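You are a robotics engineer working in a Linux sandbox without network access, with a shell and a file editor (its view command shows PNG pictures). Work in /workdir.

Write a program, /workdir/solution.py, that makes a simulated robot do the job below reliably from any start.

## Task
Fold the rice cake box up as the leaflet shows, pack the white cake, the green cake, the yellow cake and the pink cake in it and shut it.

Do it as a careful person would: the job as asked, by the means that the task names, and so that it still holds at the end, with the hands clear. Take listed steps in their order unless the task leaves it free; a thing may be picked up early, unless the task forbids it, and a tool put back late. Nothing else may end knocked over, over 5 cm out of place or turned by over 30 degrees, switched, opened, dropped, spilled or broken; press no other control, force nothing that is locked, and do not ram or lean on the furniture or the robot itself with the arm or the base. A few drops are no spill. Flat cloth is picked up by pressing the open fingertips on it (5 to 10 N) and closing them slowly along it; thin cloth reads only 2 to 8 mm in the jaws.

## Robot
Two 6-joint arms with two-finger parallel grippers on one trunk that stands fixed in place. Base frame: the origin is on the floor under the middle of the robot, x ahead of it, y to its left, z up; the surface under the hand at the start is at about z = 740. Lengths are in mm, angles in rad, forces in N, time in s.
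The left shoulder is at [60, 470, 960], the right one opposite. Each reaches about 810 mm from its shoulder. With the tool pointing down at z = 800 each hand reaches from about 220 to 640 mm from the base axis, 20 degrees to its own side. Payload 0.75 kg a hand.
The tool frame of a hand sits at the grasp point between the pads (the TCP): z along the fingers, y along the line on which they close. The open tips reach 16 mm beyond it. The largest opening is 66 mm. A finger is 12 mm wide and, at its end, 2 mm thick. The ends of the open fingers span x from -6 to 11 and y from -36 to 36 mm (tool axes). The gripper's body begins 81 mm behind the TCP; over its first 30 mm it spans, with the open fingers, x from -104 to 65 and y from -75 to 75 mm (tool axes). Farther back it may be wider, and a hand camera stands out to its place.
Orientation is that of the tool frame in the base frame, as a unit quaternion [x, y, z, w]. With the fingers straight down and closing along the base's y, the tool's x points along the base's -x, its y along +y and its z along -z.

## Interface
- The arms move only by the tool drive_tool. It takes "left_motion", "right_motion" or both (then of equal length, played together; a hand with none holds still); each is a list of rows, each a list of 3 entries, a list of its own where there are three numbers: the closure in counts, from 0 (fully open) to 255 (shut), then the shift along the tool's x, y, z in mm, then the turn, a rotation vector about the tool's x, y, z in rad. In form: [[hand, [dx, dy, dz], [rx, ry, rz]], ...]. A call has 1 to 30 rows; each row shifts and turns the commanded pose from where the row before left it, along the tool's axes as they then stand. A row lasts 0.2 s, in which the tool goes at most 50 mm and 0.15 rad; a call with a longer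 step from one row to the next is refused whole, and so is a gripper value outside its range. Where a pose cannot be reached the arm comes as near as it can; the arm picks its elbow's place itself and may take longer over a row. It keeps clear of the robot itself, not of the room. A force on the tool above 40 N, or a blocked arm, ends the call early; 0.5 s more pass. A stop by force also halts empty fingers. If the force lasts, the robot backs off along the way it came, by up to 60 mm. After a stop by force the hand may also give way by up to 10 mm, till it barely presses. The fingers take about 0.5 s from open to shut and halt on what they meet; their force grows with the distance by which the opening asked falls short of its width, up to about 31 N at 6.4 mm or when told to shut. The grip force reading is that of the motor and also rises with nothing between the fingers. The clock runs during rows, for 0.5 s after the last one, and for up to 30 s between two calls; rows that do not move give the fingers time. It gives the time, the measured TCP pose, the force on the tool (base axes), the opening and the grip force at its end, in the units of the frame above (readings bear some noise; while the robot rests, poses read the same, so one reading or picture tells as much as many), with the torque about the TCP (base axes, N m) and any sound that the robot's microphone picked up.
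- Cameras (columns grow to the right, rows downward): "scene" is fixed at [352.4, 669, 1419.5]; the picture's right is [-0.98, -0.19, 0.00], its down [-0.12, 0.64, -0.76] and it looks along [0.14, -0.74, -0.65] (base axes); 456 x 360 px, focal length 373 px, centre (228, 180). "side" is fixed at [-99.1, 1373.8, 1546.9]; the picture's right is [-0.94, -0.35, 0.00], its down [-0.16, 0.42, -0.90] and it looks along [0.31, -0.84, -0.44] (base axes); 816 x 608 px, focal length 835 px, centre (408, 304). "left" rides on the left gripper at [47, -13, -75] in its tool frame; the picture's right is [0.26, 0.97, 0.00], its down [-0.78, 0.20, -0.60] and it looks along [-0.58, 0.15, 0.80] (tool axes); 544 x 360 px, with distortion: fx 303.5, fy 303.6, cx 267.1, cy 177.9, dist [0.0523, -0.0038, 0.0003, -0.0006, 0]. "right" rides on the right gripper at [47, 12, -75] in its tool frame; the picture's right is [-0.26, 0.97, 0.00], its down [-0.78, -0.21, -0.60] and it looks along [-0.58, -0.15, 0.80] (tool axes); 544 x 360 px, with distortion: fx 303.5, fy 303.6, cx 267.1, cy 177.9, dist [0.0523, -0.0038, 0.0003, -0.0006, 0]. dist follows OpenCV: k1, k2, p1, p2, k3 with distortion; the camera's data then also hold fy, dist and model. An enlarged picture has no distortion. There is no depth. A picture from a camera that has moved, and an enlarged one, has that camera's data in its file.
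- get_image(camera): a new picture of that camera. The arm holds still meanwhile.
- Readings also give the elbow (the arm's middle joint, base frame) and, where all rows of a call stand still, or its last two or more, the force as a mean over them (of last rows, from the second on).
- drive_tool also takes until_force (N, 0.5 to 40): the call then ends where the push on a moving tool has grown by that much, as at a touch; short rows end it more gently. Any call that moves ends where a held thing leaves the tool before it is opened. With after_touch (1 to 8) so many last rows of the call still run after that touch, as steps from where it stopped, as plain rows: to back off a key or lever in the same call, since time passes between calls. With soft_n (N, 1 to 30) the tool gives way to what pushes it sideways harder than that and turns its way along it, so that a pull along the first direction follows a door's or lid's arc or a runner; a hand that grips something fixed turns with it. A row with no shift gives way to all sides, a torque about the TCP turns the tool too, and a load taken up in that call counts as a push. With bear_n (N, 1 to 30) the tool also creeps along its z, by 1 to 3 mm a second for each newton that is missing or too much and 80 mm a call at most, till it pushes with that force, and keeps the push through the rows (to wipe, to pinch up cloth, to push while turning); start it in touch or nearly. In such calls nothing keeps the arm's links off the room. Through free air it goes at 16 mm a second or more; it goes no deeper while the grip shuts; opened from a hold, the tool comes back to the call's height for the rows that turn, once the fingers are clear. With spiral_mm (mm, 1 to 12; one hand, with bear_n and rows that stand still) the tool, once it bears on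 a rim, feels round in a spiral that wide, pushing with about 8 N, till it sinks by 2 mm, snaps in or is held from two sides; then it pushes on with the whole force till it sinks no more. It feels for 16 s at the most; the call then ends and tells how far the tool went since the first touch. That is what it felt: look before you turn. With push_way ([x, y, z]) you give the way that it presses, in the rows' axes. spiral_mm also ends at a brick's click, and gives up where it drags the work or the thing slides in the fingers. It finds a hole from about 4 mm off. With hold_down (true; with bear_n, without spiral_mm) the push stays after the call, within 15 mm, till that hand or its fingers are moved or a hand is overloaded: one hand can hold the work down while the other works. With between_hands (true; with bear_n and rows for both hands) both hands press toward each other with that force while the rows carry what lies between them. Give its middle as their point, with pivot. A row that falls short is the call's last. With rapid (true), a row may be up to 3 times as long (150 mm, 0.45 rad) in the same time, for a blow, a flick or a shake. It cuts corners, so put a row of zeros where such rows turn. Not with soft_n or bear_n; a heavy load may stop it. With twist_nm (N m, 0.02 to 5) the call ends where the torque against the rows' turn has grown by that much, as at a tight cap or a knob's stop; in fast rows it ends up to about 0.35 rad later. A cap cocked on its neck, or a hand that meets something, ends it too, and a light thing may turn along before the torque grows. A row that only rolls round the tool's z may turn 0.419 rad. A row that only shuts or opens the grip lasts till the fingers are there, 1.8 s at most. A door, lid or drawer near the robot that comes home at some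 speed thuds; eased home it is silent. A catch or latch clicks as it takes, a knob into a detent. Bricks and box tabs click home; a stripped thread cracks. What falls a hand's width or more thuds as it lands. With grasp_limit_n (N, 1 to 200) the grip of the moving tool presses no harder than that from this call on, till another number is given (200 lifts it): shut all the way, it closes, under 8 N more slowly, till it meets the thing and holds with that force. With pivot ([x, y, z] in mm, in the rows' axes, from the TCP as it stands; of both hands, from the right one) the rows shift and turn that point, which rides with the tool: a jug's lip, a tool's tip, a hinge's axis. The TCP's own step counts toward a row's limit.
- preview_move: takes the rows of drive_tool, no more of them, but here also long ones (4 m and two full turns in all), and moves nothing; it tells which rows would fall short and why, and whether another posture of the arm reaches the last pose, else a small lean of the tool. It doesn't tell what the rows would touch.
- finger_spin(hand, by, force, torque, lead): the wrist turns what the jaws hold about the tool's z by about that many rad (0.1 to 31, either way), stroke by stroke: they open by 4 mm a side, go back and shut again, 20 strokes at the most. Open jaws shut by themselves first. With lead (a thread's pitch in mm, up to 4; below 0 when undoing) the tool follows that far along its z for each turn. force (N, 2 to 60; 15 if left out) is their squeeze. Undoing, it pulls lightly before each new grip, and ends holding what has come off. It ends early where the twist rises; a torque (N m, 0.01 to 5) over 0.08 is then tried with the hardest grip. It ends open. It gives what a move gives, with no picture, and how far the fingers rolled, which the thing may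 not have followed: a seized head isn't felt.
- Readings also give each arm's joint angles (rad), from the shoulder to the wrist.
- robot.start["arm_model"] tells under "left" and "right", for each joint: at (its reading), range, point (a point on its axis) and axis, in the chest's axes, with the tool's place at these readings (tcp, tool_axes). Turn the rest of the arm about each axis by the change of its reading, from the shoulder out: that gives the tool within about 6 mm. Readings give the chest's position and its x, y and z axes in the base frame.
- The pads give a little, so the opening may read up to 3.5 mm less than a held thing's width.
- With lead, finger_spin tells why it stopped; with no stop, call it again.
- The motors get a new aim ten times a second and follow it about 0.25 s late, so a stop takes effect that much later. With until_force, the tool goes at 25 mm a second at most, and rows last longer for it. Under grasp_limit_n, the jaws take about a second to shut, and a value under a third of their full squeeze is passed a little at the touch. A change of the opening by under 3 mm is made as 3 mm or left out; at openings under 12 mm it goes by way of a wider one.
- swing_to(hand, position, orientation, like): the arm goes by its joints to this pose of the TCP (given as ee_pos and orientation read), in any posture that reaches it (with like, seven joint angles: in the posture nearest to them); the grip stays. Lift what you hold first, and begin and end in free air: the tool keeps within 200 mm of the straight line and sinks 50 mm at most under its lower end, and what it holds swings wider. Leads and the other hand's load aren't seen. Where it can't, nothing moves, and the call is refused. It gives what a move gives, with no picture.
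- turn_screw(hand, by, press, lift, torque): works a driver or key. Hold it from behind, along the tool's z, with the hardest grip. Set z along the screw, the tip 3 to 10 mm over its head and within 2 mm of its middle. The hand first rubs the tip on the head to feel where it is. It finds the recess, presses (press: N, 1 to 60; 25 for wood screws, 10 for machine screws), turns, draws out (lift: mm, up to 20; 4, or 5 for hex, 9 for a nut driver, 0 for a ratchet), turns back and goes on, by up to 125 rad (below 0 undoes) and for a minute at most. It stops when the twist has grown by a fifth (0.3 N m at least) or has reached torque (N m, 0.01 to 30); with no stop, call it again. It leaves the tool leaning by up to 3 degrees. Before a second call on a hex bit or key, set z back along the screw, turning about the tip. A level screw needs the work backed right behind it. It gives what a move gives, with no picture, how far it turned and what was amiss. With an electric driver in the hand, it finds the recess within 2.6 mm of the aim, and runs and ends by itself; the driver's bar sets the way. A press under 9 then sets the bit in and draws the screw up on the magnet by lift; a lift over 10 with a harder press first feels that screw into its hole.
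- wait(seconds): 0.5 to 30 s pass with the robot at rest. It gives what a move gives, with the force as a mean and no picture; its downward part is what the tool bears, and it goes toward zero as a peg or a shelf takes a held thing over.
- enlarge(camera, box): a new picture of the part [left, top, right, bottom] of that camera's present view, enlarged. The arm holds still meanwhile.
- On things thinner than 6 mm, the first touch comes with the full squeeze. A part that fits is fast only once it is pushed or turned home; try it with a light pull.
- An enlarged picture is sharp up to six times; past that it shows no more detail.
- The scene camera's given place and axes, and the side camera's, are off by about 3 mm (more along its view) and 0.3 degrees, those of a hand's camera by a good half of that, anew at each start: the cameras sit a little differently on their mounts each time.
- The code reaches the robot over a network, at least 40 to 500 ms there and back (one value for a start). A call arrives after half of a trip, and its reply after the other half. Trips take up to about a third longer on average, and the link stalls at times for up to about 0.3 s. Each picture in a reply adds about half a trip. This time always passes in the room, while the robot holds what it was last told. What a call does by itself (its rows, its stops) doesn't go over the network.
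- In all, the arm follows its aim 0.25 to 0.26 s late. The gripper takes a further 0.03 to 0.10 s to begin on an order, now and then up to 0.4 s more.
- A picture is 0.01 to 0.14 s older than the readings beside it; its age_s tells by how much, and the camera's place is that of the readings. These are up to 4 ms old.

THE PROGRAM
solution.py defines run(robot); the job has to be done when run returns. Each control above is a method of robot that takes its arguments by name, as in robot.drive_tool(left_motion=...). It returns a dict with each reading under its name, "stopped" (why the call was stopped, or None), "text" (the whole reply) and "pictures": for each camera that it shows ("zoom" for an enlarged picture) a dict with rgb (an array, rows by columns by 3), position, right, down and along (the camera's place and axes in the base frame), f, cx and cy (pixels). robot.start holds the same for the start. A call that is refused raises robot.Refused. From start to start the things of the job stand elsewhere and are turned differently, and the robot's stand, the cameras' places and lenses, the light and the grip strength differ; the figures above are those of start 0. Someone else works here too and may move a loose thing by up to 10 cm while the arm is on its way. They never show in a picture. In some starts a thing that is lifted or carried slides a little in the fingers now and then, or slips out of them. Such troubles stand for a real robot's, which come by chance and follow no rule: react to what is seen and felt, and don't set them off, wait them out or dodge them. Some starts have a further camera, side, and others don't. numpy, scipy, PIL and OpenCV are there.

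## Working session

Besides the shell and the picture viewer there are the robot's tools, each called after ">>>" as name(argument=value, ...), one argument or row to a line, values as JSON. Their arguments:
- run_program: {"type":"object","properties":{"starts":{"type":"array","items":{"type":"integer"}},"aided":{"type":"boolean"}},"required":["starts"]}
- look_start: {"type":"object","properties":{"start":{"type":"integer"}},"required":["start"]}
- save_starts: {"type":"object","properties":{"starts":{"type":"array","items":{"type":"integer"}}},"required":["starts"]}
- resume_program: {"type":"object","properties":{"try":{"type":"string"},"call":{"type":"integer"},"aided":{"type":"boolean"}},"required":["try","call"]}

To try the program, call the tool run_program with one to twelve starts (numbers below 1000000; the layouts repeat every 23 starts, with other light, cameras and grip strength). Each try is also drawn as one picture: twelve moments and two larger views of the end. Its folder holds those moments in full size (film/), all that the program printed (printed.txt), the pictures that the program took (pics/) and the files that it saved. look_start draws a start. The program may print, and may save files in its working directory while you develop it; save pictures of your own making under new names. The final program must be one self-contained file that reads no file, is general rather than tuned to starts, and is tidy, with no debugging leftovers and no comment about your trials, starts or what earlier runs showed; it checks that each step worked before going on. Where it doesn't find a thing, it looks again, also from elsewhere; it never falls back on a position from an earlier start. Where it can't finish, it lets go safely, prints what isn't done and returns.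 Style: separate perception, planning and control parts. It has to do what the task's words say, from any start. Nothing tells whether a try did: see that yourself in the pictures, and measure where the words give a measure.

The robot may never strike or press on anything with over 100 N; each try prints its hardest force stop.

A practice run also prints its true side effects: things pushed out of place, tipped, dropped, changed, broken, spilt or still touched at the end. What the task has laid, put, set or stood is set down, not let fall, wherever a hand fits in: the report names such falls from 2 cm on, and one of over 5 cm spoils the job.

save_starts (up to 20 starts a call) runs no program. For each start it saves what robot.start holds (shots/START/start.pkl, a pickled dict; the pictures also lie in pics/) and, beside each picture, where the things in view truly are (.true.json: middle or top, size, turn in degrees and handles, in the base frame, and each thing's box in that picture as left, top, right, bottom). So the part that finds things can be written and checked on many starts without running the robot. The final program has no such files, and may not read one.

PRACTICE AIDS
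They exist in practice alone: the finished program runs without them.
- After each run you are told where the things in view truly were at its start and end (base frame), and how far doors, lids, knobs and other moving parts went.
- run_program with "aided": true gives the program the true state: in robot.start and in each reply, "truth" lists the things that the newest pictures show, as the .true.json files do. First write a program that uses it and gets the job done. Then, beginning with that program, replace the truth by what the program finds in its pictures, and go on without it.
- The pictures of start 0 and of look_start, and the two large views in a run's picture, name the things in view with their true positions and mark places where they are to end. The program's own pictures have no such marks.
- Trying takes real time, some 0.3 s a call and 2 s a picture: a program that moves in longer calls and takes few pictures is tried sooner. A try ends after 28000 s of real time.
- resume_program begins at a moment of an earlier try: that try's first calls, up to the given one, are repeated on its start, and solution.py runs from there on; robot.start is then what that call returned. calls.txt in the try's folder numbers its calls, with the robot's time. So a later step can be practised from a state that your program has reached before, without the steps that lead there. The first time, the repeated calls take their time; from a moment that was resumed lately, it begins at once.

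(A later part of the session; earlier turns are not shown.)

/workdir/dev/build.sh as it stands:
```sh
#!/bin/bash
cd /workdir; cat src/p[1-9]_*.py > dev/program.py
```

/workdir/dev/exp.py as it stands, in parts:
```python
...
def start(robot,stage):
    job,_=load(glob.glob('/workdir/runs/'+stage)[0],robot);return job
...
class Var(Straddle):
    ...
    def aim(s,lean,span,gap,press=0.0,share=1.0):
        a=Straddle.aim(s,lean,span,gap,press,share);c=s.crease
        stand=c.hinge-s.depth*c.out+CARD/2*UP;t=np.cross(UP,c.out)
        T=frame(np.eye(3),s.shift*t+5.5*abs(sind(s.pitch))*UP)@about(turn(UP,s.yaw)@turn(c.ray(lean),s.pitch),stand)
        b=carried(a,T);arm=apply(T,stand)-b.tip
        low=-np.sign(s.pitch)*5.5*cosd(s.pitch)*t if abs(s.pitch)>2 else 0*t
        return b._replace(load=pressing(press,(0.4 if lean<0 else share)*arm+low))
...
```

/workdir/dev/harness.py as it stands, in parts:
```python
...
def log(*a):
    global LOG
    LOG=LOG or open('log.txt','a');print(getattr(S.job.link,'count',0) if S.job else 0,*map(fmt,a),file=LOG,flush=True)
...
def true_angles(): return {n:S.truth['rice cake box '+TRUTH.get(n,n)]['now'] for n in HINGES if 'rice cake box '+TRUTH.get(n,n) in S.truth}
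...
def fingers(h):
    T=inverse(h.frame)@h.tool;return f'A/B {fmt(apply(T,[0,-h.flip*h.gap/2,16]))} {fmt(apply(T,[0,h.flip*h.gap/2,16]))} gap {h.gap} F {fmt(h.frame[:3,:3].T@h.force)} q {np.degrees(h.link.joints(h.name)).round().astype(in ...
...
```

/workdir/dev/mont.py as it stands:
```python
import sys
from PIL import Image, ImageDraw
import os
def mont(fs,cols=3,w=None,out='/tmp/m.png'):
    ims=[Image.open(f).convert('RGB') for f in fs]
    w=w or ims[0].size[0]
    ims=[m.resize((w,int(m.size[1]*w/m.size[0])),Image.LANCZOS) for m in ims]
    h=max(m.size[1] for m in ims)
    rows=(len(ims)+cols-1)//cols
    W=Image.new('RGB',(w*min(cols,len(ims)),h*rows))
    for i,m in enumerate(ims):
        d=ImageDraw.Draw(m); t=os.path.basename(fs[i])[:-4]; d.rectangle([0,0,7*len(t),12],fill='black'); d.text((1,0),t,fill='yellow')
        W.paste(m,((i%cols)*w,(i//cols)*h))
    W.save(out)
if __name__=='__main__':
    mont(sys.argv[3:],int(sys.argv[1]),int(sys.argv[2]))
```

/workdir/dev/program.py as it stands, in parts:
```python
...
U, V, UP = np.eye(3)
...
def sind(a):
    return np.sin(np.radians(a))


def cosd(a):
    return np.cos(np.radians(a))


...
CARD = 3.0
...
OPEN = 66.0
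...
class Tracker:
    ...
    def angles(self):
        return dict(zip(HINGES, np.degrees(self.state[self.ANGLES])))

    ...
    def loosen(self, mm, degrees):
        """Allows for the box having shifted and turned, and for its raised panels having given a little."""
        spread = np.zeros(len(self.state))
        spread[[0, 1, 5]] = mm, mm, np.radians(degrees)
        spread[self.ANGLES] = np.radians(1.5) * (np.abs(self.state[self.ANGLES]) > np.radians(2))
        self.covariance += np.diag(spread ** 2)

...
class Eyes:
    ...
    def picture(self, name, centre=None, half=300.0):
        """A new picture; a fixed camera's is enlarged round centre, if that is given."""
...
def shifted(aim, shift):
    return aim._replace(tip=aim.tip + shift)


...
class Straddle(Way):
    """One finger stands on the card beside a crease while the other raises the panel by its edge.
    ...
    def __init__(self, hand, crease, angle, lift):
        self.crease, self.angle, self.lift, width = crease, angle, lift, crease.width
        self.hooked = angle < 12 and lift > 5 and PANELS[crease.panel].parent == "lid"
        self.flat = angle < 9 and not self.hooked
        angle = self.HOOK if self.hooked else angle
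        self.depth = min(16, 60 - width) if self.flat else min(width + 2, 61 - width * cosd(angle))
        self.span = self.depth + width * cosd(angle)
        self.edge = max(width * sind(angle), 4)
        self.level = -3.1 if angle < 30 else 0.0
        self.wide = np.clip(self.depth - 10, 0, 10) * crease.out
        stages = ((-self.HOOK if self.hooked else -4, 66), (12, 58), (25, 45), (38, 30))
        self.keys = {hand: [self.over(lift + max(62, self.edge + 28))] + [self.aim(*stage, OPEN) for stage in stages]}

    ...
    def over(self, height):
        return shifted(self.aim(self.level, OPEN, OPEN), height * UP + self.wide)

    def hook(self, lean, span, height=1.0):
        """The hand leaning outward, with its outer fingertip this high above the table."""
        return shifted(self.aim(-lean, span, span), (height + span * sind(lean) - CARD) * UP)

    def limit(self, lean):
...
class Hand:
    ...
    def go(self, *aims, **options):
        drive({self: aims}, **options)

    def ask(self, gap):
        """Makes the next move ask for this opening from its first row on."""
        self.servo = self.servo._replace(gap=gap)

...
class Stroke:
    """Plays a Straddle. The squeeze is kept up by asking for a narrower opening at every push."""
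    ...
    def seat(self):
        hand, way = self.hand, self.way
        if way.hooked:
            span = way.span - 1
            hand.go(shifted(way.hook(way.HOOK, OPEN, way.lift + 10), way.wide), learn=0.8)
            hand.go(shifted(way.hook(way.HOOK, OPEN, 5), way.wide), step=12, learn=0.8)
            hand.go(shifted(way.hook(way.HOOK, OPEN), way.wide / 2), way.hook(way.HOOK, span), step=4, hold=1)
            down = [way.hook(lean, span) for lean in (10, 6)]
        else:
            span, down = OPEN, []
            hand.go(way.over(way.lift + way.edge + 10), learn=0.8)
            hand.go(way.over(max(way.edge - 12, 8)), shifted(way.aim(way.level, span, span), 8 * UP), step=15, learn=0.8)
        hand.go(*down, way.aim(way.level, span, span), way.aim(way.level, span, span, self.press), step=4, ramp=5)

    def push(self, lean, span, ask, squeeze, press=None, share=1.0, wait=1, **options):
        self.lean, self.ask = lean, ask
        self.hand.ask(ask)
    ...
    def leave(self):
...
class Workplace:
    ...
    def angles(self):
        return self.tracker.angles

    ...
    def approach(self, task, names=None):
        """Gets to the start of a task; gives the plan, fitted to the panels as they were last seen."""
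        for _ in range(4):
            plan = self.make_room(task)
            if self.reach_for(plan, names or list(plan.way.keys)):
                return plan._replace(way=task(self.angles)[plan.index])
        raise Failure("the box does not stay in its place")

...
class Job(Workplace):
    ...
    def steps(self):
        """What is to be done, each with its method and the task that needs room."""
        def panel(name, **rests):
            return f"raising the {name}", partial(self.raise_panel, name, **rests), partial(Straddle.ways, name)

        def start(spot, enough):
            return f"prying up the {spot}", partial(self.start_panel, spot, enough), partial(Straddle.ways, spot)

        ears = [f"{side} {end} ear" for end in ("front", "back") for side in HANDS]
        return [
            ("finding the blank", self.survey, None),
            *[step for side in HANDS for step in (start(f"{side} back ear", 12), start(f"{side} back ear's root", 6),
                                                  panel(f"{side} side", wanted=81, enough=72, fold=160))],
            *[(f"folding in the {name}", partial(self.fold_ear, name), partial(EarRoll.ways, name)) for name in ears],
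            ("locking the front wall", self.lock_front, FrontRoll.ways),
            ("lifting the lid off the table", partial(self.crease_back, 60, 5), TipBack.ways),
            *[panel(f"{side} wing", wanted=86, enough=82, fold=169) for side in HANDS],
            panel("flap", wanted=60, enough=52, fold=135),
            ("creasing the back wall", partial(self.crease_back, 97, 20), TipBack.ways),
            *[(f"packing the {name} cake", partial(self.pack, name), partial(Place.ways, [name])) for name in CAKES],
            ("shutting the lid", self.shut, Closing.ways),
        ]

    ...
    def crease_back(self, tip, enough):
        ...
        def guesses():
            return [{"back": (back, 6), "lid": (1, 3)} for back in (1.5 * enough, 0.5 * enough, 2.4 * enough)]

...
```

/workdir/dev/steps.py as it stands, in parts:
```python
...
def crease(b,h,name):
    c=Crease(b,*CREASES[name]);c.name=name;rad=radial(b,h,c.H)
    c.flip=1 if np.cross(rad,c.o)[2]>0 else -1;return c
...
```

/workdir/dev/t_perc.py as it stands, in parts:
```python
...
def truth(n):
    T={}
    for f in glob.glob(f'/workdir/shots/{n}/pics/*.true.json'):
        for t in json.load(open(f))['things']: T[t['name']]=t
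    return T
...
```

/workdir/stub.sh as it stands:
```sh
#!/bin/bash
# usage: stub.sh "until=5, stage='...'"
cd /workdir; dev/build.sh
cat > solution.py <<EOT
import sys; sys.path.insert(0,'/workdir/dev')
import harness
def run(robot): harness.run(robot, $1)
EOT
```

```bash
cd /workdir; cut -c1-220 runs/069_start10/log.txt; cat /tmp/dry.out; grep -E "###|route|FAIL|jump" t/dry/log.txt | sed 's/^[0-9]* //' | awk '/####/{printf "\n%s",$0;next} /route/{printf " | %s %s %s",$6,$7,$8;next} {printf " %s",$0}' | cut -c1-260
```

```text
400 ===== 12 lifting the lid off the table t=683 cpu=0
400 route [338 158 40] -> [408 172 76] 7 1s
400 reach Slide m=22 l-1+1
405 look lr 266/338 [337 158 40] err[-2.0 -2.0 -0.0] F=88(90) T=82(80) I=98(99) sL=91(90) feL=86(90) beL=80(78) sR=86(89) feR=76(90) beR=80(79)
408 gripped l A/B [-75 11.1 26.0] [-83 11.1 25.8] gap 8.5 F [-1.5 -1.1 6.7] q [61, 30, 105, -3, 46, 11] 30.7
414 look lr 234/310 [409 171 75] err[-2.0 -2.0 0.0] feL=85(90) sR=90(89) feR=77(90)
414 reach TipBack m=22 l-1+1
417 look lr 244/316 [409 171 76] err[-2.0 -2.0 1.0] feL=85(90) feR=77(90)
420 gripped l A/B [-73 7.8 27.5] [-82 7.8 27.5] gap 8.4 F [-2.6 -5.0 6.5] q [50, 41, 82, -1, 57, 34] 30.8
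426 look lr 215/304,216/305,216/305 [409 173 76] err[-2.0 -3.0 -0.0] T=83(78) B=6(4) L=2 feL=86(90) feR=77(90)
426 ===== 13 raising the left wing t=730 cpu=3
426 route [409 173 76] -> [395 229 52] 5 1s
426 reach Slide m=22 l-1+1
429 look lr 216/314 [409 173 76] err[-2.0 -3.0 -0.0] T=83(78) feL=86(90) feR=78(90)
432 gripped l A/B [-75 10.0 27.4] [-84 10.0 27.2] gap 8.4 F [1.3 1.3 3.7] q [50, 41, 82, -3, 58, 36] 31.4
438 look lr 224/344 [397 228 52] err[-1.0 -2.0 0.0] T=83(79) L=5 feL=86(90) feR=79(90)
438 reach Straddle m=22 l+1+1
441 look lr 274/336 [397 228 52] err[-1.0 -2.0 0.0] B=3(4)
445 seated -0 d=21 lift=18 HOOK A/B [222 60 3.1] [223 120 0.5] gap 60.4 F [-2.2 1.6 19.1] q [1, 31, 109, -1, 37, 51]
452 fold 151 -3:59/6/19 6:57/0/22 15:48/0/22 24:38/0/30 33:26/0/26 38:13/0/23 38:6/0/22
455 look lr 242/329,258/334,286/332 [397 228 52] err[-1.0 -1.0 0.0] L=6(3) wL=2(0) sR=86(89)
455 reach Straddle m=22 l+1+1
458 look lr 290/335 [397 228 52] err[-1.0 -1.0 0.0] L=6(3) sR=85(89) feR=76 beR=83(80)
462 seated 2 d=21 lift=13 HOOK A/B [222 58 3.3] [222 118 0.2] gap 59.8 F [-1.1 -0.9 21.1] q [1, 31, 110, 0, 37, 51]
470 fold 88 -3:58/5/23 6:57/6/24 15:55/4/25 24:52/8/24 33:48/8/26 38:46/6/23 38:46/5/22 38:46/5/22
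473 look lr 286/340,285/338,248/336 [397 227 52] err[-1.0 -1.0 0.0] wL=41(40) sR=85(89) beR=84(80)
473 reach Straddle m=22 l+1+1
476 look lr 290/342 [397 227 52] err[-1.0 -1.0 0.0] feL=81 sR=85(89) beR=85(80)
479 seated 42 d=30 lift=13 A/B [223 50 3.0] [224 115 2.9] gap 65.8 F [3.3 -3.8 17.9] q [3, 32, 106, -2, 41, 54]
486 fold 161 0:59/4/18 9:51/5/19 18:42/0/26 27:34/0/27 36:24/0/24 38:16/0/23 38:11/4/20
489 look lr 284/334,284/334,248/341 [398 226 52] err[-1.0 -1.0 0.0] wL=83(82) sR=85(89) beR=85(80)
489 reach Straddle m=22 l+1+1
492 look lr 290/338 [398 225 52] err[-1.0 -2.0 0.0] feL=80(90) sR=85(89) beR=85(80)
495 seated 83 d=44 lift=12 A/B [223 37 3.3] [223 102 3.4] gap 64.5 F [-0.8 1.5 14.8] q [4, 34, 103, -3, 43, 56]
500 fold 169 0:45/5/14 9:42/6/17 18:35/2/18 26:25/0/23 26:14/0/21
501 STOP stopped in row 3 (left hand): the force on the tool passed its limit at 40 N (the readings are from after the stop); the commanded pose is now the mea [[0.0, -1.0, 5.0], [-1.0, 1.0, -1.0]]
506 look lr 290/336,246/336,246/337,276/336,290/336,246/336,246/337,290/336 [392 222 43] err[-1.0 -2.0 0.0] feL=80(90) wL=89(90) sR=85(89) beR=85(80)
506 ===== 14 raising the right wing t=836 cpu=10
506 route [392 222 43] -> [350 236 49] 4 0s
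506 reach Slide m=22 l-1+1
509 look lr 271/351 [392 222 43] err[-1.0 -2.0 0.0] T=82(79) feL=80(90) beL=82(79) sR=85(89) feR=75(90) beR=85(80)
512 gripped l A/B [-73 10.5 26.3] [-82 10.4 25.9] gap 8.5 F [-0.2 0.2 2.3] q [49, 28, 109, -5, 44, 5] 30.6
518 look lr 262/352 [354 237 49] err[-1.0 -2.0 -0.0] feL=80(90) beL=82(78) sR=84(89) feR=75(90) beR=85(79)
518 reach Straddle m=20 l-1+1
521 look lr 296/354 [354 237 49] err[-1.0 -2.0 -0.0] L=7(4) beL=82(78) sR=84(89) beR=85(79)
525 seated 0 d=21 lift=15 HOOK A/B [218 -61 4.2] [218 -122 1.6] gap 60.5 F [0.3 1.0 18.9] q [15, 51, 68, -2, 63, 63]
533 fold 82 -3:60/7/22 6:59/4/18 15:57/5/17 24:55/7/16 33:51/6/17 38:48/5/16 38:48/4/16 38:48/4/16
536 look lr 292/367,293/367,254/366 [352 237 50] err[-1.0 -1.0 -0.0] beL=82(78) sR=85(89) beR=85(79) wR=35(36)
536 reach Straddle m=22 l-1+1
539 look lr 290/367 [352 237 50] err[-1.0 -1.0 -0.0] beL=82(78) sR=85(89) beR=85(79)
542 seated 36 d=27 lift=13 A/B [221 -56 3.3] [221 -122 4.3] gap 66.0 F [1.2 -2.1 25.7] q [14, 48, 74, 0, 57, 62]
549 fold 158 0:57/4/19 9:49/3/16 18:40/0/12 27:30/0/12 36:22/0/16 38:14/0/23 38:11/3/21
552 look lr 288/342,256/338,240/346,288/342,240/336,238/346 [350 232 56] err[-1.0 -2.0 0.0] L=7(3) beL=82(78) sR=85(89) beR=85(79) wR=80(80)
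552 reach Straddle m=17 l-1+1
555 look lr 303/370 [350 232 56] err[-1.0 -2.0 0.0] L=7(3) beL=82(78) sR=85(89) feR=75(90) beR=85(79)
558 seated 80 d=44 lift=15 A/B [221 -40 3.7] [222 -105 4.3] gap 64.5 F [-1.6 4.6 22.8] q [11, 42, 86, -1, 52, 67]
564 fold 169 0:45/3/14 9:40/4/10 18:33/3/8 26:24/0/6 26:14/1/7 26:14/7/7
567 look lr 290/354,254/344,310/370,291/354 [349 227 62] err[-0.0 -2.0 -0.0] beL=82(78) sR=85(89) feR=75(90) beR=85(79) wR=91(91)
567 ===== 15 raising the flap t=923 cpu=16
567 reach Straddle m=22 l+1+1
570 look lr 294/344 [349 227 62] err[-0.0 -2.0 -0.0] beL=83(78) sR=85(89) beR=85(79)
574 seated -0 d=21 lift=19 HOOK A/B [264 2.1 2.8] [325 1.9 0.4] gap 60.2 F [0.5 -2.8 18.5] q [-3, 36, 100, 1, 46, -34]
580 fold 137 -3:59/7/19 6:59/6/16 15:49/0/17 24:38/0/22 26:28/0/26 26:16/0/25
583 look lr 236/345,294/345,296/344 [348 226 62] err[-1.0 -2.0 -0.0] beL=83(78) beR=85(79)
583 reach Straddle m=22 l+1+1
586 look lr 300/345 [348 226 62] err[-1.0 -2.0 -0.0] beL=83(78) beR=85(79)
590 seated 0 d=21 lift=19 HOOK A/B [263 1.9 2.5] [324 1.8 0.4] gap 60.5 F [1.3 -3.9 16.0] q [-3, 36, 100, 0, 46, -33]
596 fold 134 -3:60/8/18 6:59/6/15 15:47/0/15 24:38/0/18 26:27/0/26 26:17/0/23
599 look lr 236/344,291/344,298/344 [347 224 62] err[-1.0 -2.0 -0.0] beL=83(78) beR=85(79)
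599 reach Straddle m=22 l+1+1
602 look lr 304/346 [347 224 62] err[-1.0 -2.0 -0.0] beL=83(78) beR=85(79)
606 seated 1 d=21 lift=19 HOOK A/B [261 0.0 2.8] [321 -0.3 0.6] gap 60.0 F [2.9 -6.0 15.4] q [-2, 35, 100, 1, 46, -33]
612 fold 70 -3:60/9/16 6:58/4/15 15:56/7/14 24:52/5/12 26:51/8/18 26:51/8/19
615 look lr 294/344,296/344,296/344 [346 220 62] err[-1.0 -2.0 0.0] L=4(3) Fl=29(28) beL=83(78) sR=85(89) beR=85(79)
615 reach Straddle m=22 l+1+1
618 look lr 296/348 [346 220 62] err[-1.0 -2.0 0.0] beL=83(78) beR=85(79)
621 seated 30 d=26 lift=18 A/B [258 0.5 1.9] [323 -0.5 -0.4] gap 64.9 F [-2.2 0.8 29.7] q [-2, 35, 101, 1, 45, -33]
627 fold 134 -3:63/4/23 6:54/5/15 15:47/2/14 24:38/0/20 26:28/0/25 26:20/2/21
630 look lr 278/342,278/342,243/344,278/342,278/342,243/344 [340 212 62] err[-0.0 -2.0 1.0] Fl=63(63) beL=83(78) beR=84(79)
630 END t=1023 cpu=23

##### 0 [316 106 -23.0] | [386 232 13.0] | [379 150 32] | [385 48 80] | [373 58 56]
##### 1 [380 185 8.8] | [380 227 8.8] | [358 144 39] | [336 83 57] | [339 162 40] | [343 230 46] | [334 117 65] | [365 84 65]
##### 2 [321 237 1.5] | [251 181 1.5] | [375 209 2.4] | [364 215 2.8] | [384 163 26.7] | [404 159 75] | [340 214 46] | [329 168 69] | [304 147 81] | [320 127 21.9] | [305 162 81] | [334 150 69] | [341 146 75] | [330 141 70] | [343 148 63]
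##### 3 [291 103 -18.1] | [347 173 -24.1] | [411 74 66] | [346 153 42] | [363 37 84] | [392 -36 85] | [343 6.3 61] | [387 -15.9 49]
##### 4 [442 220 57] | [400 332 27.1] | [348 165 39] | [340 133 63] | [345 157 40] | [336 211 47] | [312 113 84] | [385 135 54]
##### 5 [357 283 22.8] | [371 185 22.8] | [412 224 59] | [351 140 42] | [342 106 60] | [331 142 37] | [335 224 49] | [325 112 68] | [356 106 68]
##### 6 [338 237 -4.0] | [352 195 -4.0] | [355 195 -3.2] | [352 193 -3.2] | [354 192 -2.9] | [340 205 -3.0] | [390 296 21.5] | [344 158 40] | [406 153 76] | [356 194 47] | [331 246 41] | [323 174 71] | [339 140 83] | [331 137 42] | [431 132 53] | [439 131 53]
##### 7 [328 156 20.0] | [370 212 2.0] | [379 140 32] | [343 136 62] | [346 187 39] | [337 241 45] | [313 115 82] | [343 123 70]
##### 8 [327 131 -22.0] | [369 47 -4.0] | [333 127 44] | [336 82 62] | [339 147 39] | [344 19.2 81] !! jump right [30 -52 166 27.6 1.0 132] [30 -51 167 159 1.3 1.3] !! jump right [30 -52 166 160 1.0 0.2] [30 -54 165 23.7 1.2 137] | [373 85 57]
##### 9 [268 153 -17.2] | [338 153 -17.2] | [343 142 -17.2] | [343 153 -17.1] | [346 151 -17.1] | [346 177 -16.9] | [416 189 43] | [395 171 31] | [397 168 31] FAIL there is no place within reach to work on the box
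##### 10 [406 294 25.1] | [392 168 25.1] | [399 164 19.2] | [338 149 62] | [369 186 44] | [332 226 44] | [320 125 69] FAIL the yellow cake is out of reach
##### 11 [289 197 20.6] | [359 169 20.6] | [361 169 20.8] | [420 227 57] | [359 143 40] | [351 151 64] | [343 177 41] | [334 231 47] | [310 119 84] | [341 141 72]
##### 12 [449 266 74] | [435 350 32] | [330 181 38] | [351 176 32] | [315 185 44] | [333 182 39] | [409 191 74] | [359 246 51] | [320 186 75] | [309 151 81] | [297 159 81] | [298 140 15.7] FAIL the box is out of reach
##### 13 [325 169 24.6] | [381 225 6.6] | [362 140 37] | [340 94 55] | [329 173 32] | [319 297 14.0] | [323 112 74]
##### 14 [298 64 32] | [368 204 1.6] | [402 145 25.2] | [338 29.3 55] | [312 -2.8 74] !! jump right [27.3 -77 173 -14.3 20.0 176] [27.3 -80 176 -16.9 19.5 -178] !! jump right [26.8 -80 175 -12.8 19.5 -174] [26.3 -74 171 -10.1 21.1 180]
##### 15 [269 177 19.9] | [367 191 19.9] | [355 151 38] | [332 120 62] | [349 170 39] | [339 224 45] | [330 112 70]
##### 16 [370 299 12.7] | [440 257 12.7] | [408 276 13.4] | [329 152 44] | [433 217 80] | [383 272 57] | [316 128 74]
##### 17 [334 255 29.9] | [390 213 29.9] | [333 168 42] | [350 123 66] | [356 177 43] | [334 231 44] | [325 118 74]
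##### 18 [307 278 -13.9] | [363 194 -13.9] | [368 197 -13.1] | [365 194 -13.1] | [367 206 -12.8] | [354 246 -12.8] | [426 265 53] | [365 192 23.5] | [370 187 23.3] FAIL there is no place within reach to work on the box
##### 19 [330 169 4.5] | [372 211 4.5] | [367 140 35] | [332 108 59] | [334 158 35] | [311 282 11.7] FAIL the box is out of reach
##### 20 [322 167 26.3] | [378 223 8.3] | [373 152 33] | [337 105 57] | [355 170 39] | [345 239 46] | [322 112 70] | [382 134 52]
##### 21 [285 131 25.1] | [355 215 -16.9] | [419 201 43] | [371 142 38] | [332 110 62] | [335 175 32] | [325 299 20.5] | [330 114 63] | [348 124 69]
##### 22 [338 197 16.3] | [366 183 4.3] | [347 210 -19.3] | [412 237 47] | [363 164 35] | [354 160 35] | [372 157 29.6] | [351 124 66] | [340 162 36] | [331 258 37] | [321 117 73] !! jump right [39 -39 136 -9.5 15.4 -174] [39 -39 136 -9.0 15.5 177] !! jump rig
```

```bash
cd /workdir; ls runs/069_start10/*.pkl; cat >> dev/exp.py <<'EOF'

def hook_trial(job,name,under,close,lean0=14,slow=False):
    way=job.approach(partial(Straddle.ways,name)).way;hand=job.hands[next(iter(way.keys))];s=Stroke(hand,way,0)
    def true():
        job.eyes.picture(hand.name);t=true_angles();return f"{t.get(name,-99):.1f}"
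    span=way.span-1;out=way.crease.out
    hand.go(shifted(way.hook(lean0, OPEN, way.lift + 10), way.wide), learn=0.8)
    hand.go(shifted(way.hook(lean0, OPEN, 5), way.wide), step=12, learn=0.8)
    hand.go(shifted(way.hook(lean0, OPEN), way.wide / 2), shifted(way.hook(lean0, span),-under*out), step=4, hold=1)
    a=true();f1=fingers(hand).split(' F')[0]
    leans=np.linspace(lean0,3.1,4)[1:]
    if close:
        hand.ask(span-close)
        hand.go(*[shifted(way.hook(l,span-close*k)._replace(gap=span-close),(close*k/2-under)*out) for l,k in zip(leans,(.4,.8,1))],step=4,grasp_limit_n=7,**({'spin':.03} if slow else {}))
    else:
        hand.go(*[shifted(way.hook(l,span),-under*out) for l in leans],step=4,**({'spin':.03} if slow else {}))
    hand.go(hand.aim._replace(load=way.aim(-3,span,span,20).load),ramp=5,hold=1)
    log('VAR',name,under,close,lean0,slow,f'lift {way.lift:.0f}',a,f1,'->',true(),fingers(hand).split(' q')[0],hand.squeeze)
    s.leave();job.tracker.loosen(8,3);job.see([{name:(0,5)}])
    return job.angles[name]>6
def hooks(robot):
    job=start(robot,'069_start10/stage15*');name='flap'
    for a in [(0,0),(0,0),(4,0),(4,0),(0,6),(0,6),(4,6),(4,6),(4,0,20),(4,6,20)]:
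        if hook_trial(job,name,*a): break
EOF
cat > solution.py <<'EOF'
import sys; sys.path.insert(0,'/workdir/dev')
import exp
def run(robot): exp.hooks(robot)
EOF
```

```text
runs/069_start10/stage12_c400_t683.4.pkl
runs/069_start10/stage13_c426_t730.2.pkl
runs/069_start10/stage14_c506_t835.7.pkl
runs/069_start10/stage15_c567_t923.2.pkl
runs/069_start10/stage16_c630_t1023.0.pkl
```

>>> resume_program(
  try="069_start10",
  call=567,
  aided=true,
)

```text
start 10: the program ran to its end; ended at 1068 s after 130 calls; force stops 1, the hardest at 40 N; side effects: none; picture: runs/070_start10/film.png
truly, at the start (base frame, mm): rice cake box middle [405.0, 295.0, 741.0], turned -65.0 degrees; white cake middle [529.0, -86.0, 767.0], turned 143.0 degrees; rice cake box inside top [406.0, 296.0, 743.0], turned -65.0 degrees; green cake middle [451.0, -31.0, 767.0], turned 151.0 degrees; yellow cake middle [474.0, -164.0, 767.0], turned 139.0 degrees; pink cake middle [396.0, -109.0, 767.0], turned 147.0 degrees; rice cake box right front ear middle [354.0, 149.0, 741.0], turned to -0.0 degrees (shut 90.0, open 0.0); cake board middle [462.0, -97.0, 746.0], turned 145.0 degrees; rice cake box right side middle [452.0, 194.0, 741.0], turned to 0.0 degrees (shut 90.0, open 0.0); rice cake box front wall middle [308.0, 250.0, 741.0], turned to -0.0 degrees (shut 90.0, open 0.0); rice cake box wall top middle [283.0, 238.0, 741.0], turned to -0.0 degrees (shut 90.0, open 0.0); rice cake box inner wall middle [258.0, 227.0, 741.0], turned to 0.0 degrees (shut 90.0, open 0.0); rice cake box right back ear middle [548.0, 239.0, 741.0], turned to 0.0 degrees (shut 90.0, open 0.0); rice cake box back wall middle [501.0, 340.0, 741.0], turned to -0.0 degrees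 (shut 90.0, open 0.0); rice cake box left front ear middle [260.0, 350.0, 741.0], turned to -0.0 degrees (shut 90.0, open 0.0); rice cake box left side middle [358.0, 396.0, 741.0], turned to 0.0 degrees (shut 90.0, open 0.0)
truly, at the end (base frame, mm): rice cake box middle [333.0, 186.0, 741.0], turned -25.0 degrees; white cake middle [529.0, -86.0, 767.0], turned 143.0 degrees; rice cake box inside top [333.0, 187.0, 743.0], turned -25.0 degrees; green cake middle [451.0, -31.0, 767.0], turned 151.0 degrees; yellow cake middle [474.0, -164.0, 767.0], turned 139.0 degrees; pink cake middle [396.0, -109.0, 767.0], turned 147.0 degrees; rice cake box lid flap middle [463.0, 459.0, 765.0], turned to 3.7 degrees (shut 90.0, open 0.0); rice cake box lid middle [422.0, 372.0, 753.0], turned to 2.8 degrees (shut 90.0, open 0.0); rice cake box left lid wing middle [348.0, 409.0, 772.0], turned to 89.9 degrees (shut 90.0, open 0.0); rice cake box right lid wing middle [496.0, 338.0, 772.0], turned to 90.6 degrees (shut 90.0, open 0.0); rice cake box back wall middle [378.0, 282.0, 743.0], turned to 3.5 degrees (shut 90.0, open 0.0); rice cake box left back ear middle [314.0, 287.0, 767.0], turned to 78.3 degrees (shut 90.0, open 0.0); rice cake box right back ear middle [423.0, 235.0, 767.0], turned to 79.3 degrees (shut 90.0, open 0.0); blue shorts middle [570.0, 742.0, 777.0], its own corners (two of the hem, then the upper outer ends) [[559.0, 696.0, 745.0], [689.0, 705.0, 745.0], [688.0, 809.0, 750.0], [540.0, 835.0, 746.0]], the middle of its top edge [645.0, 762.0, 745.0], 18% lying open; washing basket middle [590.0, 748.0, 780.0], turned 0.0 degrees; rice cake box left side middle [254.0, 223.0, 766.0], turned to 88.7 degrees (shut 90.0, open 0.0)
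truly, parts that move: rice cake box right front ear turns from 90 (shut) to 0 (open) degrees: -0 at the start, -0 to 90 on the way, 89.6 at the end; rice cake box right side turns from 90 (shut) to 0 (open) degrees: 0 at the start, 0 to 88.8 on the way, 88.7 at the end; rice cake box front wall turns from 90 (shut) to 0 (open) degrees: -0 at the start, -0 to 90.5 on the way, 89.5 at the end; rice cake box wall top turns from 90 (shut) to 0 (open) degrees: -0 at the start, -0 to 81.1 on the way, 78.9 at the end; rice cake box inner wall turns from 90 (shut) to 0 (open) degrees: 0 at the start, 0 to 102.1 on the way, 100.1 at the end; rice cake box right back ear turns from 90 (shut) to 0 (open) degrees: 0 at the start, 0 to 80.2 on the way, 79.3 at the end; rice cake box back wall turns from 90 (shut) to 0 (open) degrees: -0 at the start, -0.4 to 23.7 on the way, 3.5 at the end; rice cake box left front ear turns from 90 (shut) to 0 (open) degrees: -0 at the start, -0 to -0 on the way, -0 at the end
```

```bash
cd /workdir; grep -E "VAR|STOP" runs/070_start10/log.txt | cut -c1-250
```

```text
577 VAR flap 0 0 14 False lift 19 0.5 A/B [264 2.0 15.5] [322 2.7 0.6] gap 60.2 -> 1.4 A/B [263 2.0 3.4] [323 1.7 0.7] gap 60.0 F [2.0 -2.4 11.3] 0.0
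590 VAR flap 0 0 14 False lift 20 1.4 A/B [264 -0.4 15.4] [322 -0.1 0.7] gap 60.0 -> 14.2 A/B [260 1.6 2.5] [320 1.1 -0.1] gap 60.0 F [0.4 -2.7 11.8] 0.2
603 VAR flap 4 0 14 False lift 19 0.1 A/B [261 0.7 14.9] [320 1.5 0.5] gap 60.1 -> 14.6 A/B [258 -0.6 3.0] [318 -0.8 0.6] gap 60.2 F [1.5 -2.9 11.1] 0.5
616 VAR flap 4 0 14 False lift 19 0.1 A/B [260 2.4 14.9] [319 2.5 0.5] gap 60.4 -> 14.4 A/B [257 0.7 3.1] [318 0.5 0.6] gap 60.7 F [2.9 -5.5 13.7] 0.9
629 VAR flap 0 6 14 False lift 20 0.1 A/B [263 1.4 15.2] [321 2.4 0.7] gap 59.8 -> 14.7 A/B [264 1.4 2.6] [318 1.3 0.4] gap 54.1 F [2.3 -5.4 12.2] 1.2
642 VAR flap 0 6 14 False lift 19 0.1 A/B [264 1.1 15.0] [322 1.6 0.5] gap 60.1 -> 14.6 A/B [264 1.9 2.8] [319 1.9 0.4] gap 54.5 F [0.9 -2.5 14.6] 1.2
655 VAR flap 4 6 14 False lift 19 0.1 A/B [260 1.5 14.9] [318 2.0 0.7] gap 59.7 -> 14.8 A/B [259 2.3 2.2] [314 2.3 -0.1] gap 54.5 F [1.6 -4.0 11.4] 1.7
668 VAR flap 4 6 14 False lift 19 0.1 A/B [261 2.7 15.1] [319 3.4 0.5] gap 59.8 -> 14.7 A/B [262 3.2 2.1] [316 3.3 -0.2] gap 54.5 F [1.9 -6.1 11.8] 1.2
681 VAR flap 4 0 20 False lift 19 0.1 A/B [260 2.7 21.8] [316 3.6 1.1] gap 59.8 -> 14.4 A/B [258 2.9 2.6] [318 3.0 0.0] gap 60.3 F [0.6 -4.1 12.1] 2.0
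694 VAR flap 4 6 20 False lift 20 0.1 A/B [260 1.2 21.8] [317 1.9 1.4] gap 60.3 -> 15.2 A/B [262 2.7 2.4] [317 2.5 0.3] gap 54.9 F [2.3 -6.6 11.9] 1.9
```

```bash
cd /workdir; python3 - <<'EOF'
def sub(path, old, new):
    s=open(path).read(); assert s.count(old)==1,(path,old[:60],s.count(old))
    open(path,'w').write(s.replace(old,new))
p2,p3,p4,p5=[f'src/{n}.py' for n in('p2_perception','p3_planning','p4_control','p5_job')]
sub(p3,'''        self.span = self.depth + width * cosd(angle)
''','''        self.span = self.depth + width * cosd(angle) - 7 * self.hooked
''')
sub(p3,'''        """The hand leaning outward, with its outer fingertip this high above the table."""
        return shifted(self.aim(-lean, span, span), (height + span * sind(lean) - CARD) * UP)
''','''        """The hand leaning outward, with its outer fingertip this high above the table."""
        return shifted(self.aim(-lean, span, span), (height + span * sind(lean) - CARD) * UP - 2 * self.crease.out)
''')
sub(p4,'''            span = way.span - 1
            hand.go(shifted(way.hook(way.HOOK, OPEN, way.lift + 10), way.wide), learn=0.8)
            hand.go(shifted(way.hook(way.HOOK, OPEN, 5), way.wide), step=12, learn=0.8)
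            hand.go(shifted(way.hook(way.HOOK, OPEN), way.wide / 2), way.hook(way.HOOK, span), step=4, hold=1)
            down = [way.hook(lean, span) for lean in (10, 6)]
        else:
            span, down = OPEN, []
            hand.go(way.over(way.lift + way.edge + 10), learn=0.8)
            hand.go(way.over(max(way.edge - 12, 8)), shifted(way.aim(way.level, span, span), 8 * UP), step=15, learn=0.8)
        hand.go(*down, way.aim(way.level, span, span), way.aim(way.level, span, span, self.press), step=4, ramp=5)
''','''            span = way.span
            hand.go(shifted(way.hook(way.HOOK, OPEN, way.lift + 10), way.wide), learn=0.8)
            hand.go(shifted(way.hook(way.HOOK, OPEN, 5), way.wide), step=12, learn=0.8)
            hand.go(shifted(way.hook(way.HOOK, OPEN), way.wide / 2), way.hook(way.HOOK, span + 6), step=4, hold=1)
            hand.ask(span)
            hand.go(*[way.hook(lean, span + more)._replace(gap=span) for lean, more in ((10, 4), (7, 1), (3, 0))],
                    step=4, grasp_limit_n=7)
        else:
            span = OPEN
            hand.go(way.over(way.lift + way.edge + 10), learn=0.8)
            hand.go(way.over(max(way.edge - 12, 8)), shifted(way.aim(way.level, span, span), 8 * UP), step=15, learn=0.8)
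        hand.go(way.aim(way.level, span, span), way.aim(way.level, span, span, self.press), step=4, ramp=5)
''')
sub(p5,'partial(self.crease_back, 60, 5)','partial(self.crease_back, 63, 3)')
sub(p5,'''for back in (1.5 * enough, 0.5 * enough, 2.4 * enough)]''','''for back in (1.5 * enough, 0.3 * enough, 2.4 * enough)]''')
EOF
dev/build.sh; cat /tmp/dry.out; awk '/##### 9 /,/##### 10 /' t/dry/log.txt | grep -vE "reach Straddle|seated|pry |fold |gripped" | cut -c1-120 | tail -32; awk '/##### 12 /,/##### 13 /' t/dry/log.txt | grep -vE "reach Straddle|seated|pry |fold |gripped" | cut -c1-120 | tail -22;  awk '/##### 19 /,/##### 20 /' t/dry/log.txt | grep -vE "reach Straddle|seated|pry |fold |gripped" | cut -c1-120 | tail -10
```

```text
16 route [329 125 -17.1] -> [343 153 -17.1] 3 0s
16 reach Slide m=22 l+1+1
23 route [360 165 -17.1] -> [346 151 -17.1] 2 0s
23 reach Slide m=22 l+1+1
40 = prying up the left back ear's root
40 route [332 135 -16.9] -> [346 177 -16.9] 4 0s
40 reach Slide m=22 l+1+1
57 = raising the left side
62 = prying up the right back ear
72 = prying up the right back ear's root
82 = raising the right side
87 = folding in the left front ear
87 route [360 189 -17.0] -> [416 189 43] 11 0s
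87 reach Slide m=22 l+1+1
95 reach EarRoll m=22 l+1+1
105 = folding in the right front ear
105 reach EarRoll m=22 l+1+1
113 = folding in the left back ear
113 reach EarRoll m=22 l-1+1
121 = folding in the right back ear
121 reach EarRoll m=18 l-1+1
129 = locking the front wall
129 route [423 185 43] -> [395 171 31] 3 0s
129 reach Slide m=22 l+1+1
137 route [397 168 31] -> [397 168 31] 1 0s
137 FAIL there is no place within reach to work on the box
137 t 279.4
0 look SCSI 556/590 [406 294 25.1]
0 look l 154/156 [406 294 25.1]
0 LOST r 0/0 [406 294 25.1]
3 tour [29, 2]
3 ##### 10 [406 294 25.1]
276 = raising the flap
282 = creasing the back wall
282 route [362 242 51] -> [320 186 75] 5 0s
282 reach Slide m=22 l-1+1
290 reach TipBack m=22 l-1+1
298 = packing the white cake
298 route [323 179 75] -> [309 151 81] 3 0s
298 reach Slide m=22 l-1+1
306 route [311 145 81] -> [297 159 81] 2 0s
306 reach Slide m=22 l-1+1
327 = packing the green cake
340 = packing the yellow cake
340 route [298 154 82] -> [298 140 15.7] 12 0s
340 reach Slide m=15 l-1+1
349 reach Slide m=4 l-1+1
357 FAIL the box is out of reach
357 t 801.2
0 look SCSI 447/584 [328 169 24.6]
0 look l 152/155 [325 169 24.6]
0 LOST r 0/0 [325 169 24.6]
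2 tour [34, 19]
2 ##### 13 [325 169 24.6]
253 reach Slide m=6 l-1+1
261 reach Slide m=3 l-1+1
269 reach Slide m=-3 l-1+1
277 FAIL the box is out of reach
277 t 622.6
0 look SCSI 472/570 [322 166 26.3]
0 look l 133/144 [322 167 26.3]
0 LOST r 16/27 [322 167 26.3]
2 tour [34, 17]
2 ##### 20 [322 167 26.3]
```

```bash
cd /workdir; python3 dev/mont.py 3 560 runs/054_start0/room.png runs/054_start1/room.png runs/054_start10/room.png; cat dev/t_perc.py | head -8; python3 - <<'EOF'
import sys; sys.path.insert(0,'dev')
from t_perc import truth
import collections
c=collections.Counter()
for n in range(23):
    T=truth(n)
    o={k:(v.get('centre'),v.get('size'),v.get('yaw')) for k,v in T.items() if not k.startswith('rice') and not k.endswith(' cake') and 'goal' not in k}
    print(n,o)
EOF
```

```text
import sys,pickle,json,glob,time
sys.path.insert(0,'/workdir/dev')
from program import *
def truth(n):
    T={}
    for f in glob.glob(f'/workdir/shots/{n}/pics/*.true.json'):
        for t in json.load(open(f))['things']: T[t['name']]=t
    return T
0 {'cake board': ([410.0, -219.0, 746.0], [220.0, 220.0, 12.0], 58.0)}
1 {'cake board': ([436.0, -183.0, 746.0], [220.0, 220.0, 12.0], 98.0)}
2 {'cake board': ([381.0, -101.0, 746.0], [220.0, 220.0, 12.0], 114.0)}
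3 {'cake board': ([412.0, -296.0, 746.0], [220.0, 220.0, 12.0], 64.0)}
4 {'cake board': ([410.0, -128.0, 746.0], [220.0, 220.0, 12.0], 89.0)}
5 {'cake board': ([433.0, -149.0, 746.0], [220.0, 220.0, 12.0], -155.0)}
6 {'cake board': ([405.0, -114.0, 746.0], [220.0, 220.0, 12.0], 139.0)}
7 {}
8 {'cake board': ([351.0, -219.0, 746.0], [220.0, 220.0, 12.0], 165.0)}
9 {'cake board': ([432.0, -177.0, 746.0], [220.0, 220.0, 12.0], 84.0)}
10 {'cake board': ([462.0, -97.0, 746.0], [220.0, 220.0, 12.0], 145.0)}
11 {'cake board': ([432.0, -115.0, 746.0], [220.0, 220.0, 12.0], 34.0)}
12 {'cake board': ([412.0, -69.0, 746.0], [220.0, 220.0, 12.0], 95.0)}
13 {'cake board': ([489.0, -163.0, 746.0], [220.0, 220.0, 12.0], -179.0)}
14 {'cake board': ([379.0, -287.0, 746.0], [220.0, 220.0, 12.0], -155.0)}
15 {'cake board': ([401.0, -152.0, 746.0], [220.0, 220.0, 12.0], -17.0)}
16 {'cake board': ([512.0, -36.0, 746.0], [220.0, 220.0, 12.0], 171.0)}
17 {'cake board': ([396.0, -135.0, 746.0], [220.0, 220.0, 12.0], -12.0)}
18 {'cake board': ([369.0, -73.0, 746.0], [220.0, 220.0, 12.0], -10.0)}
19 {}
20 {'cake board': ([467.0, -121.0, 746.0], [220.0, 220.0, 12.0], -131.0)}
21 {'cake board': ([400.0, -161.0, 746.0], [220.0, 220.0, 12.0], 34.0)}
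22 {}
```

View /tmp/m.png

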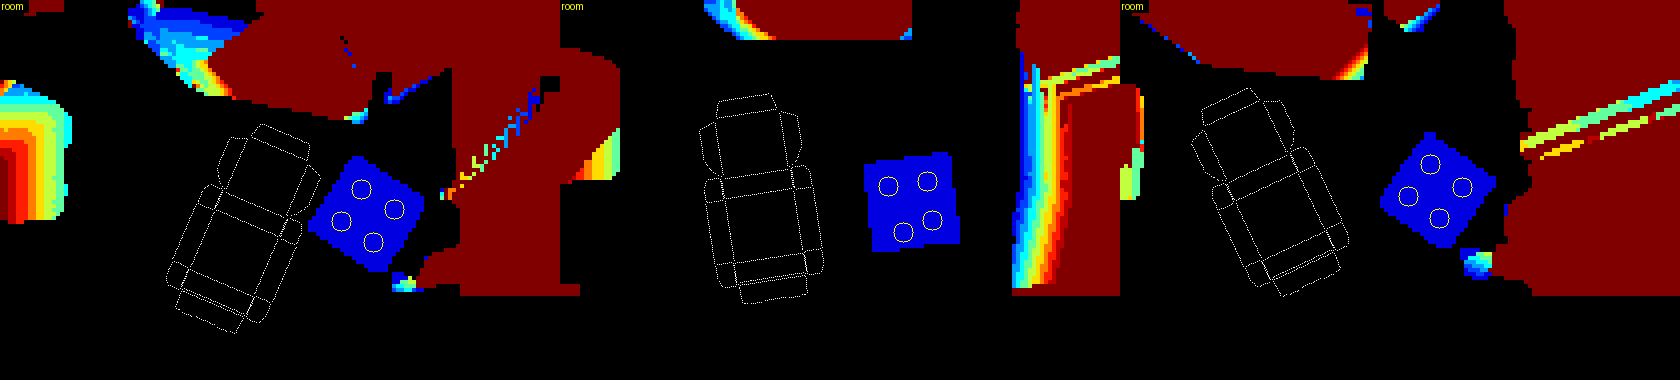

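```bash
cd /workdir; ./stub.sh "until=4"
```

```text
(no output)
```

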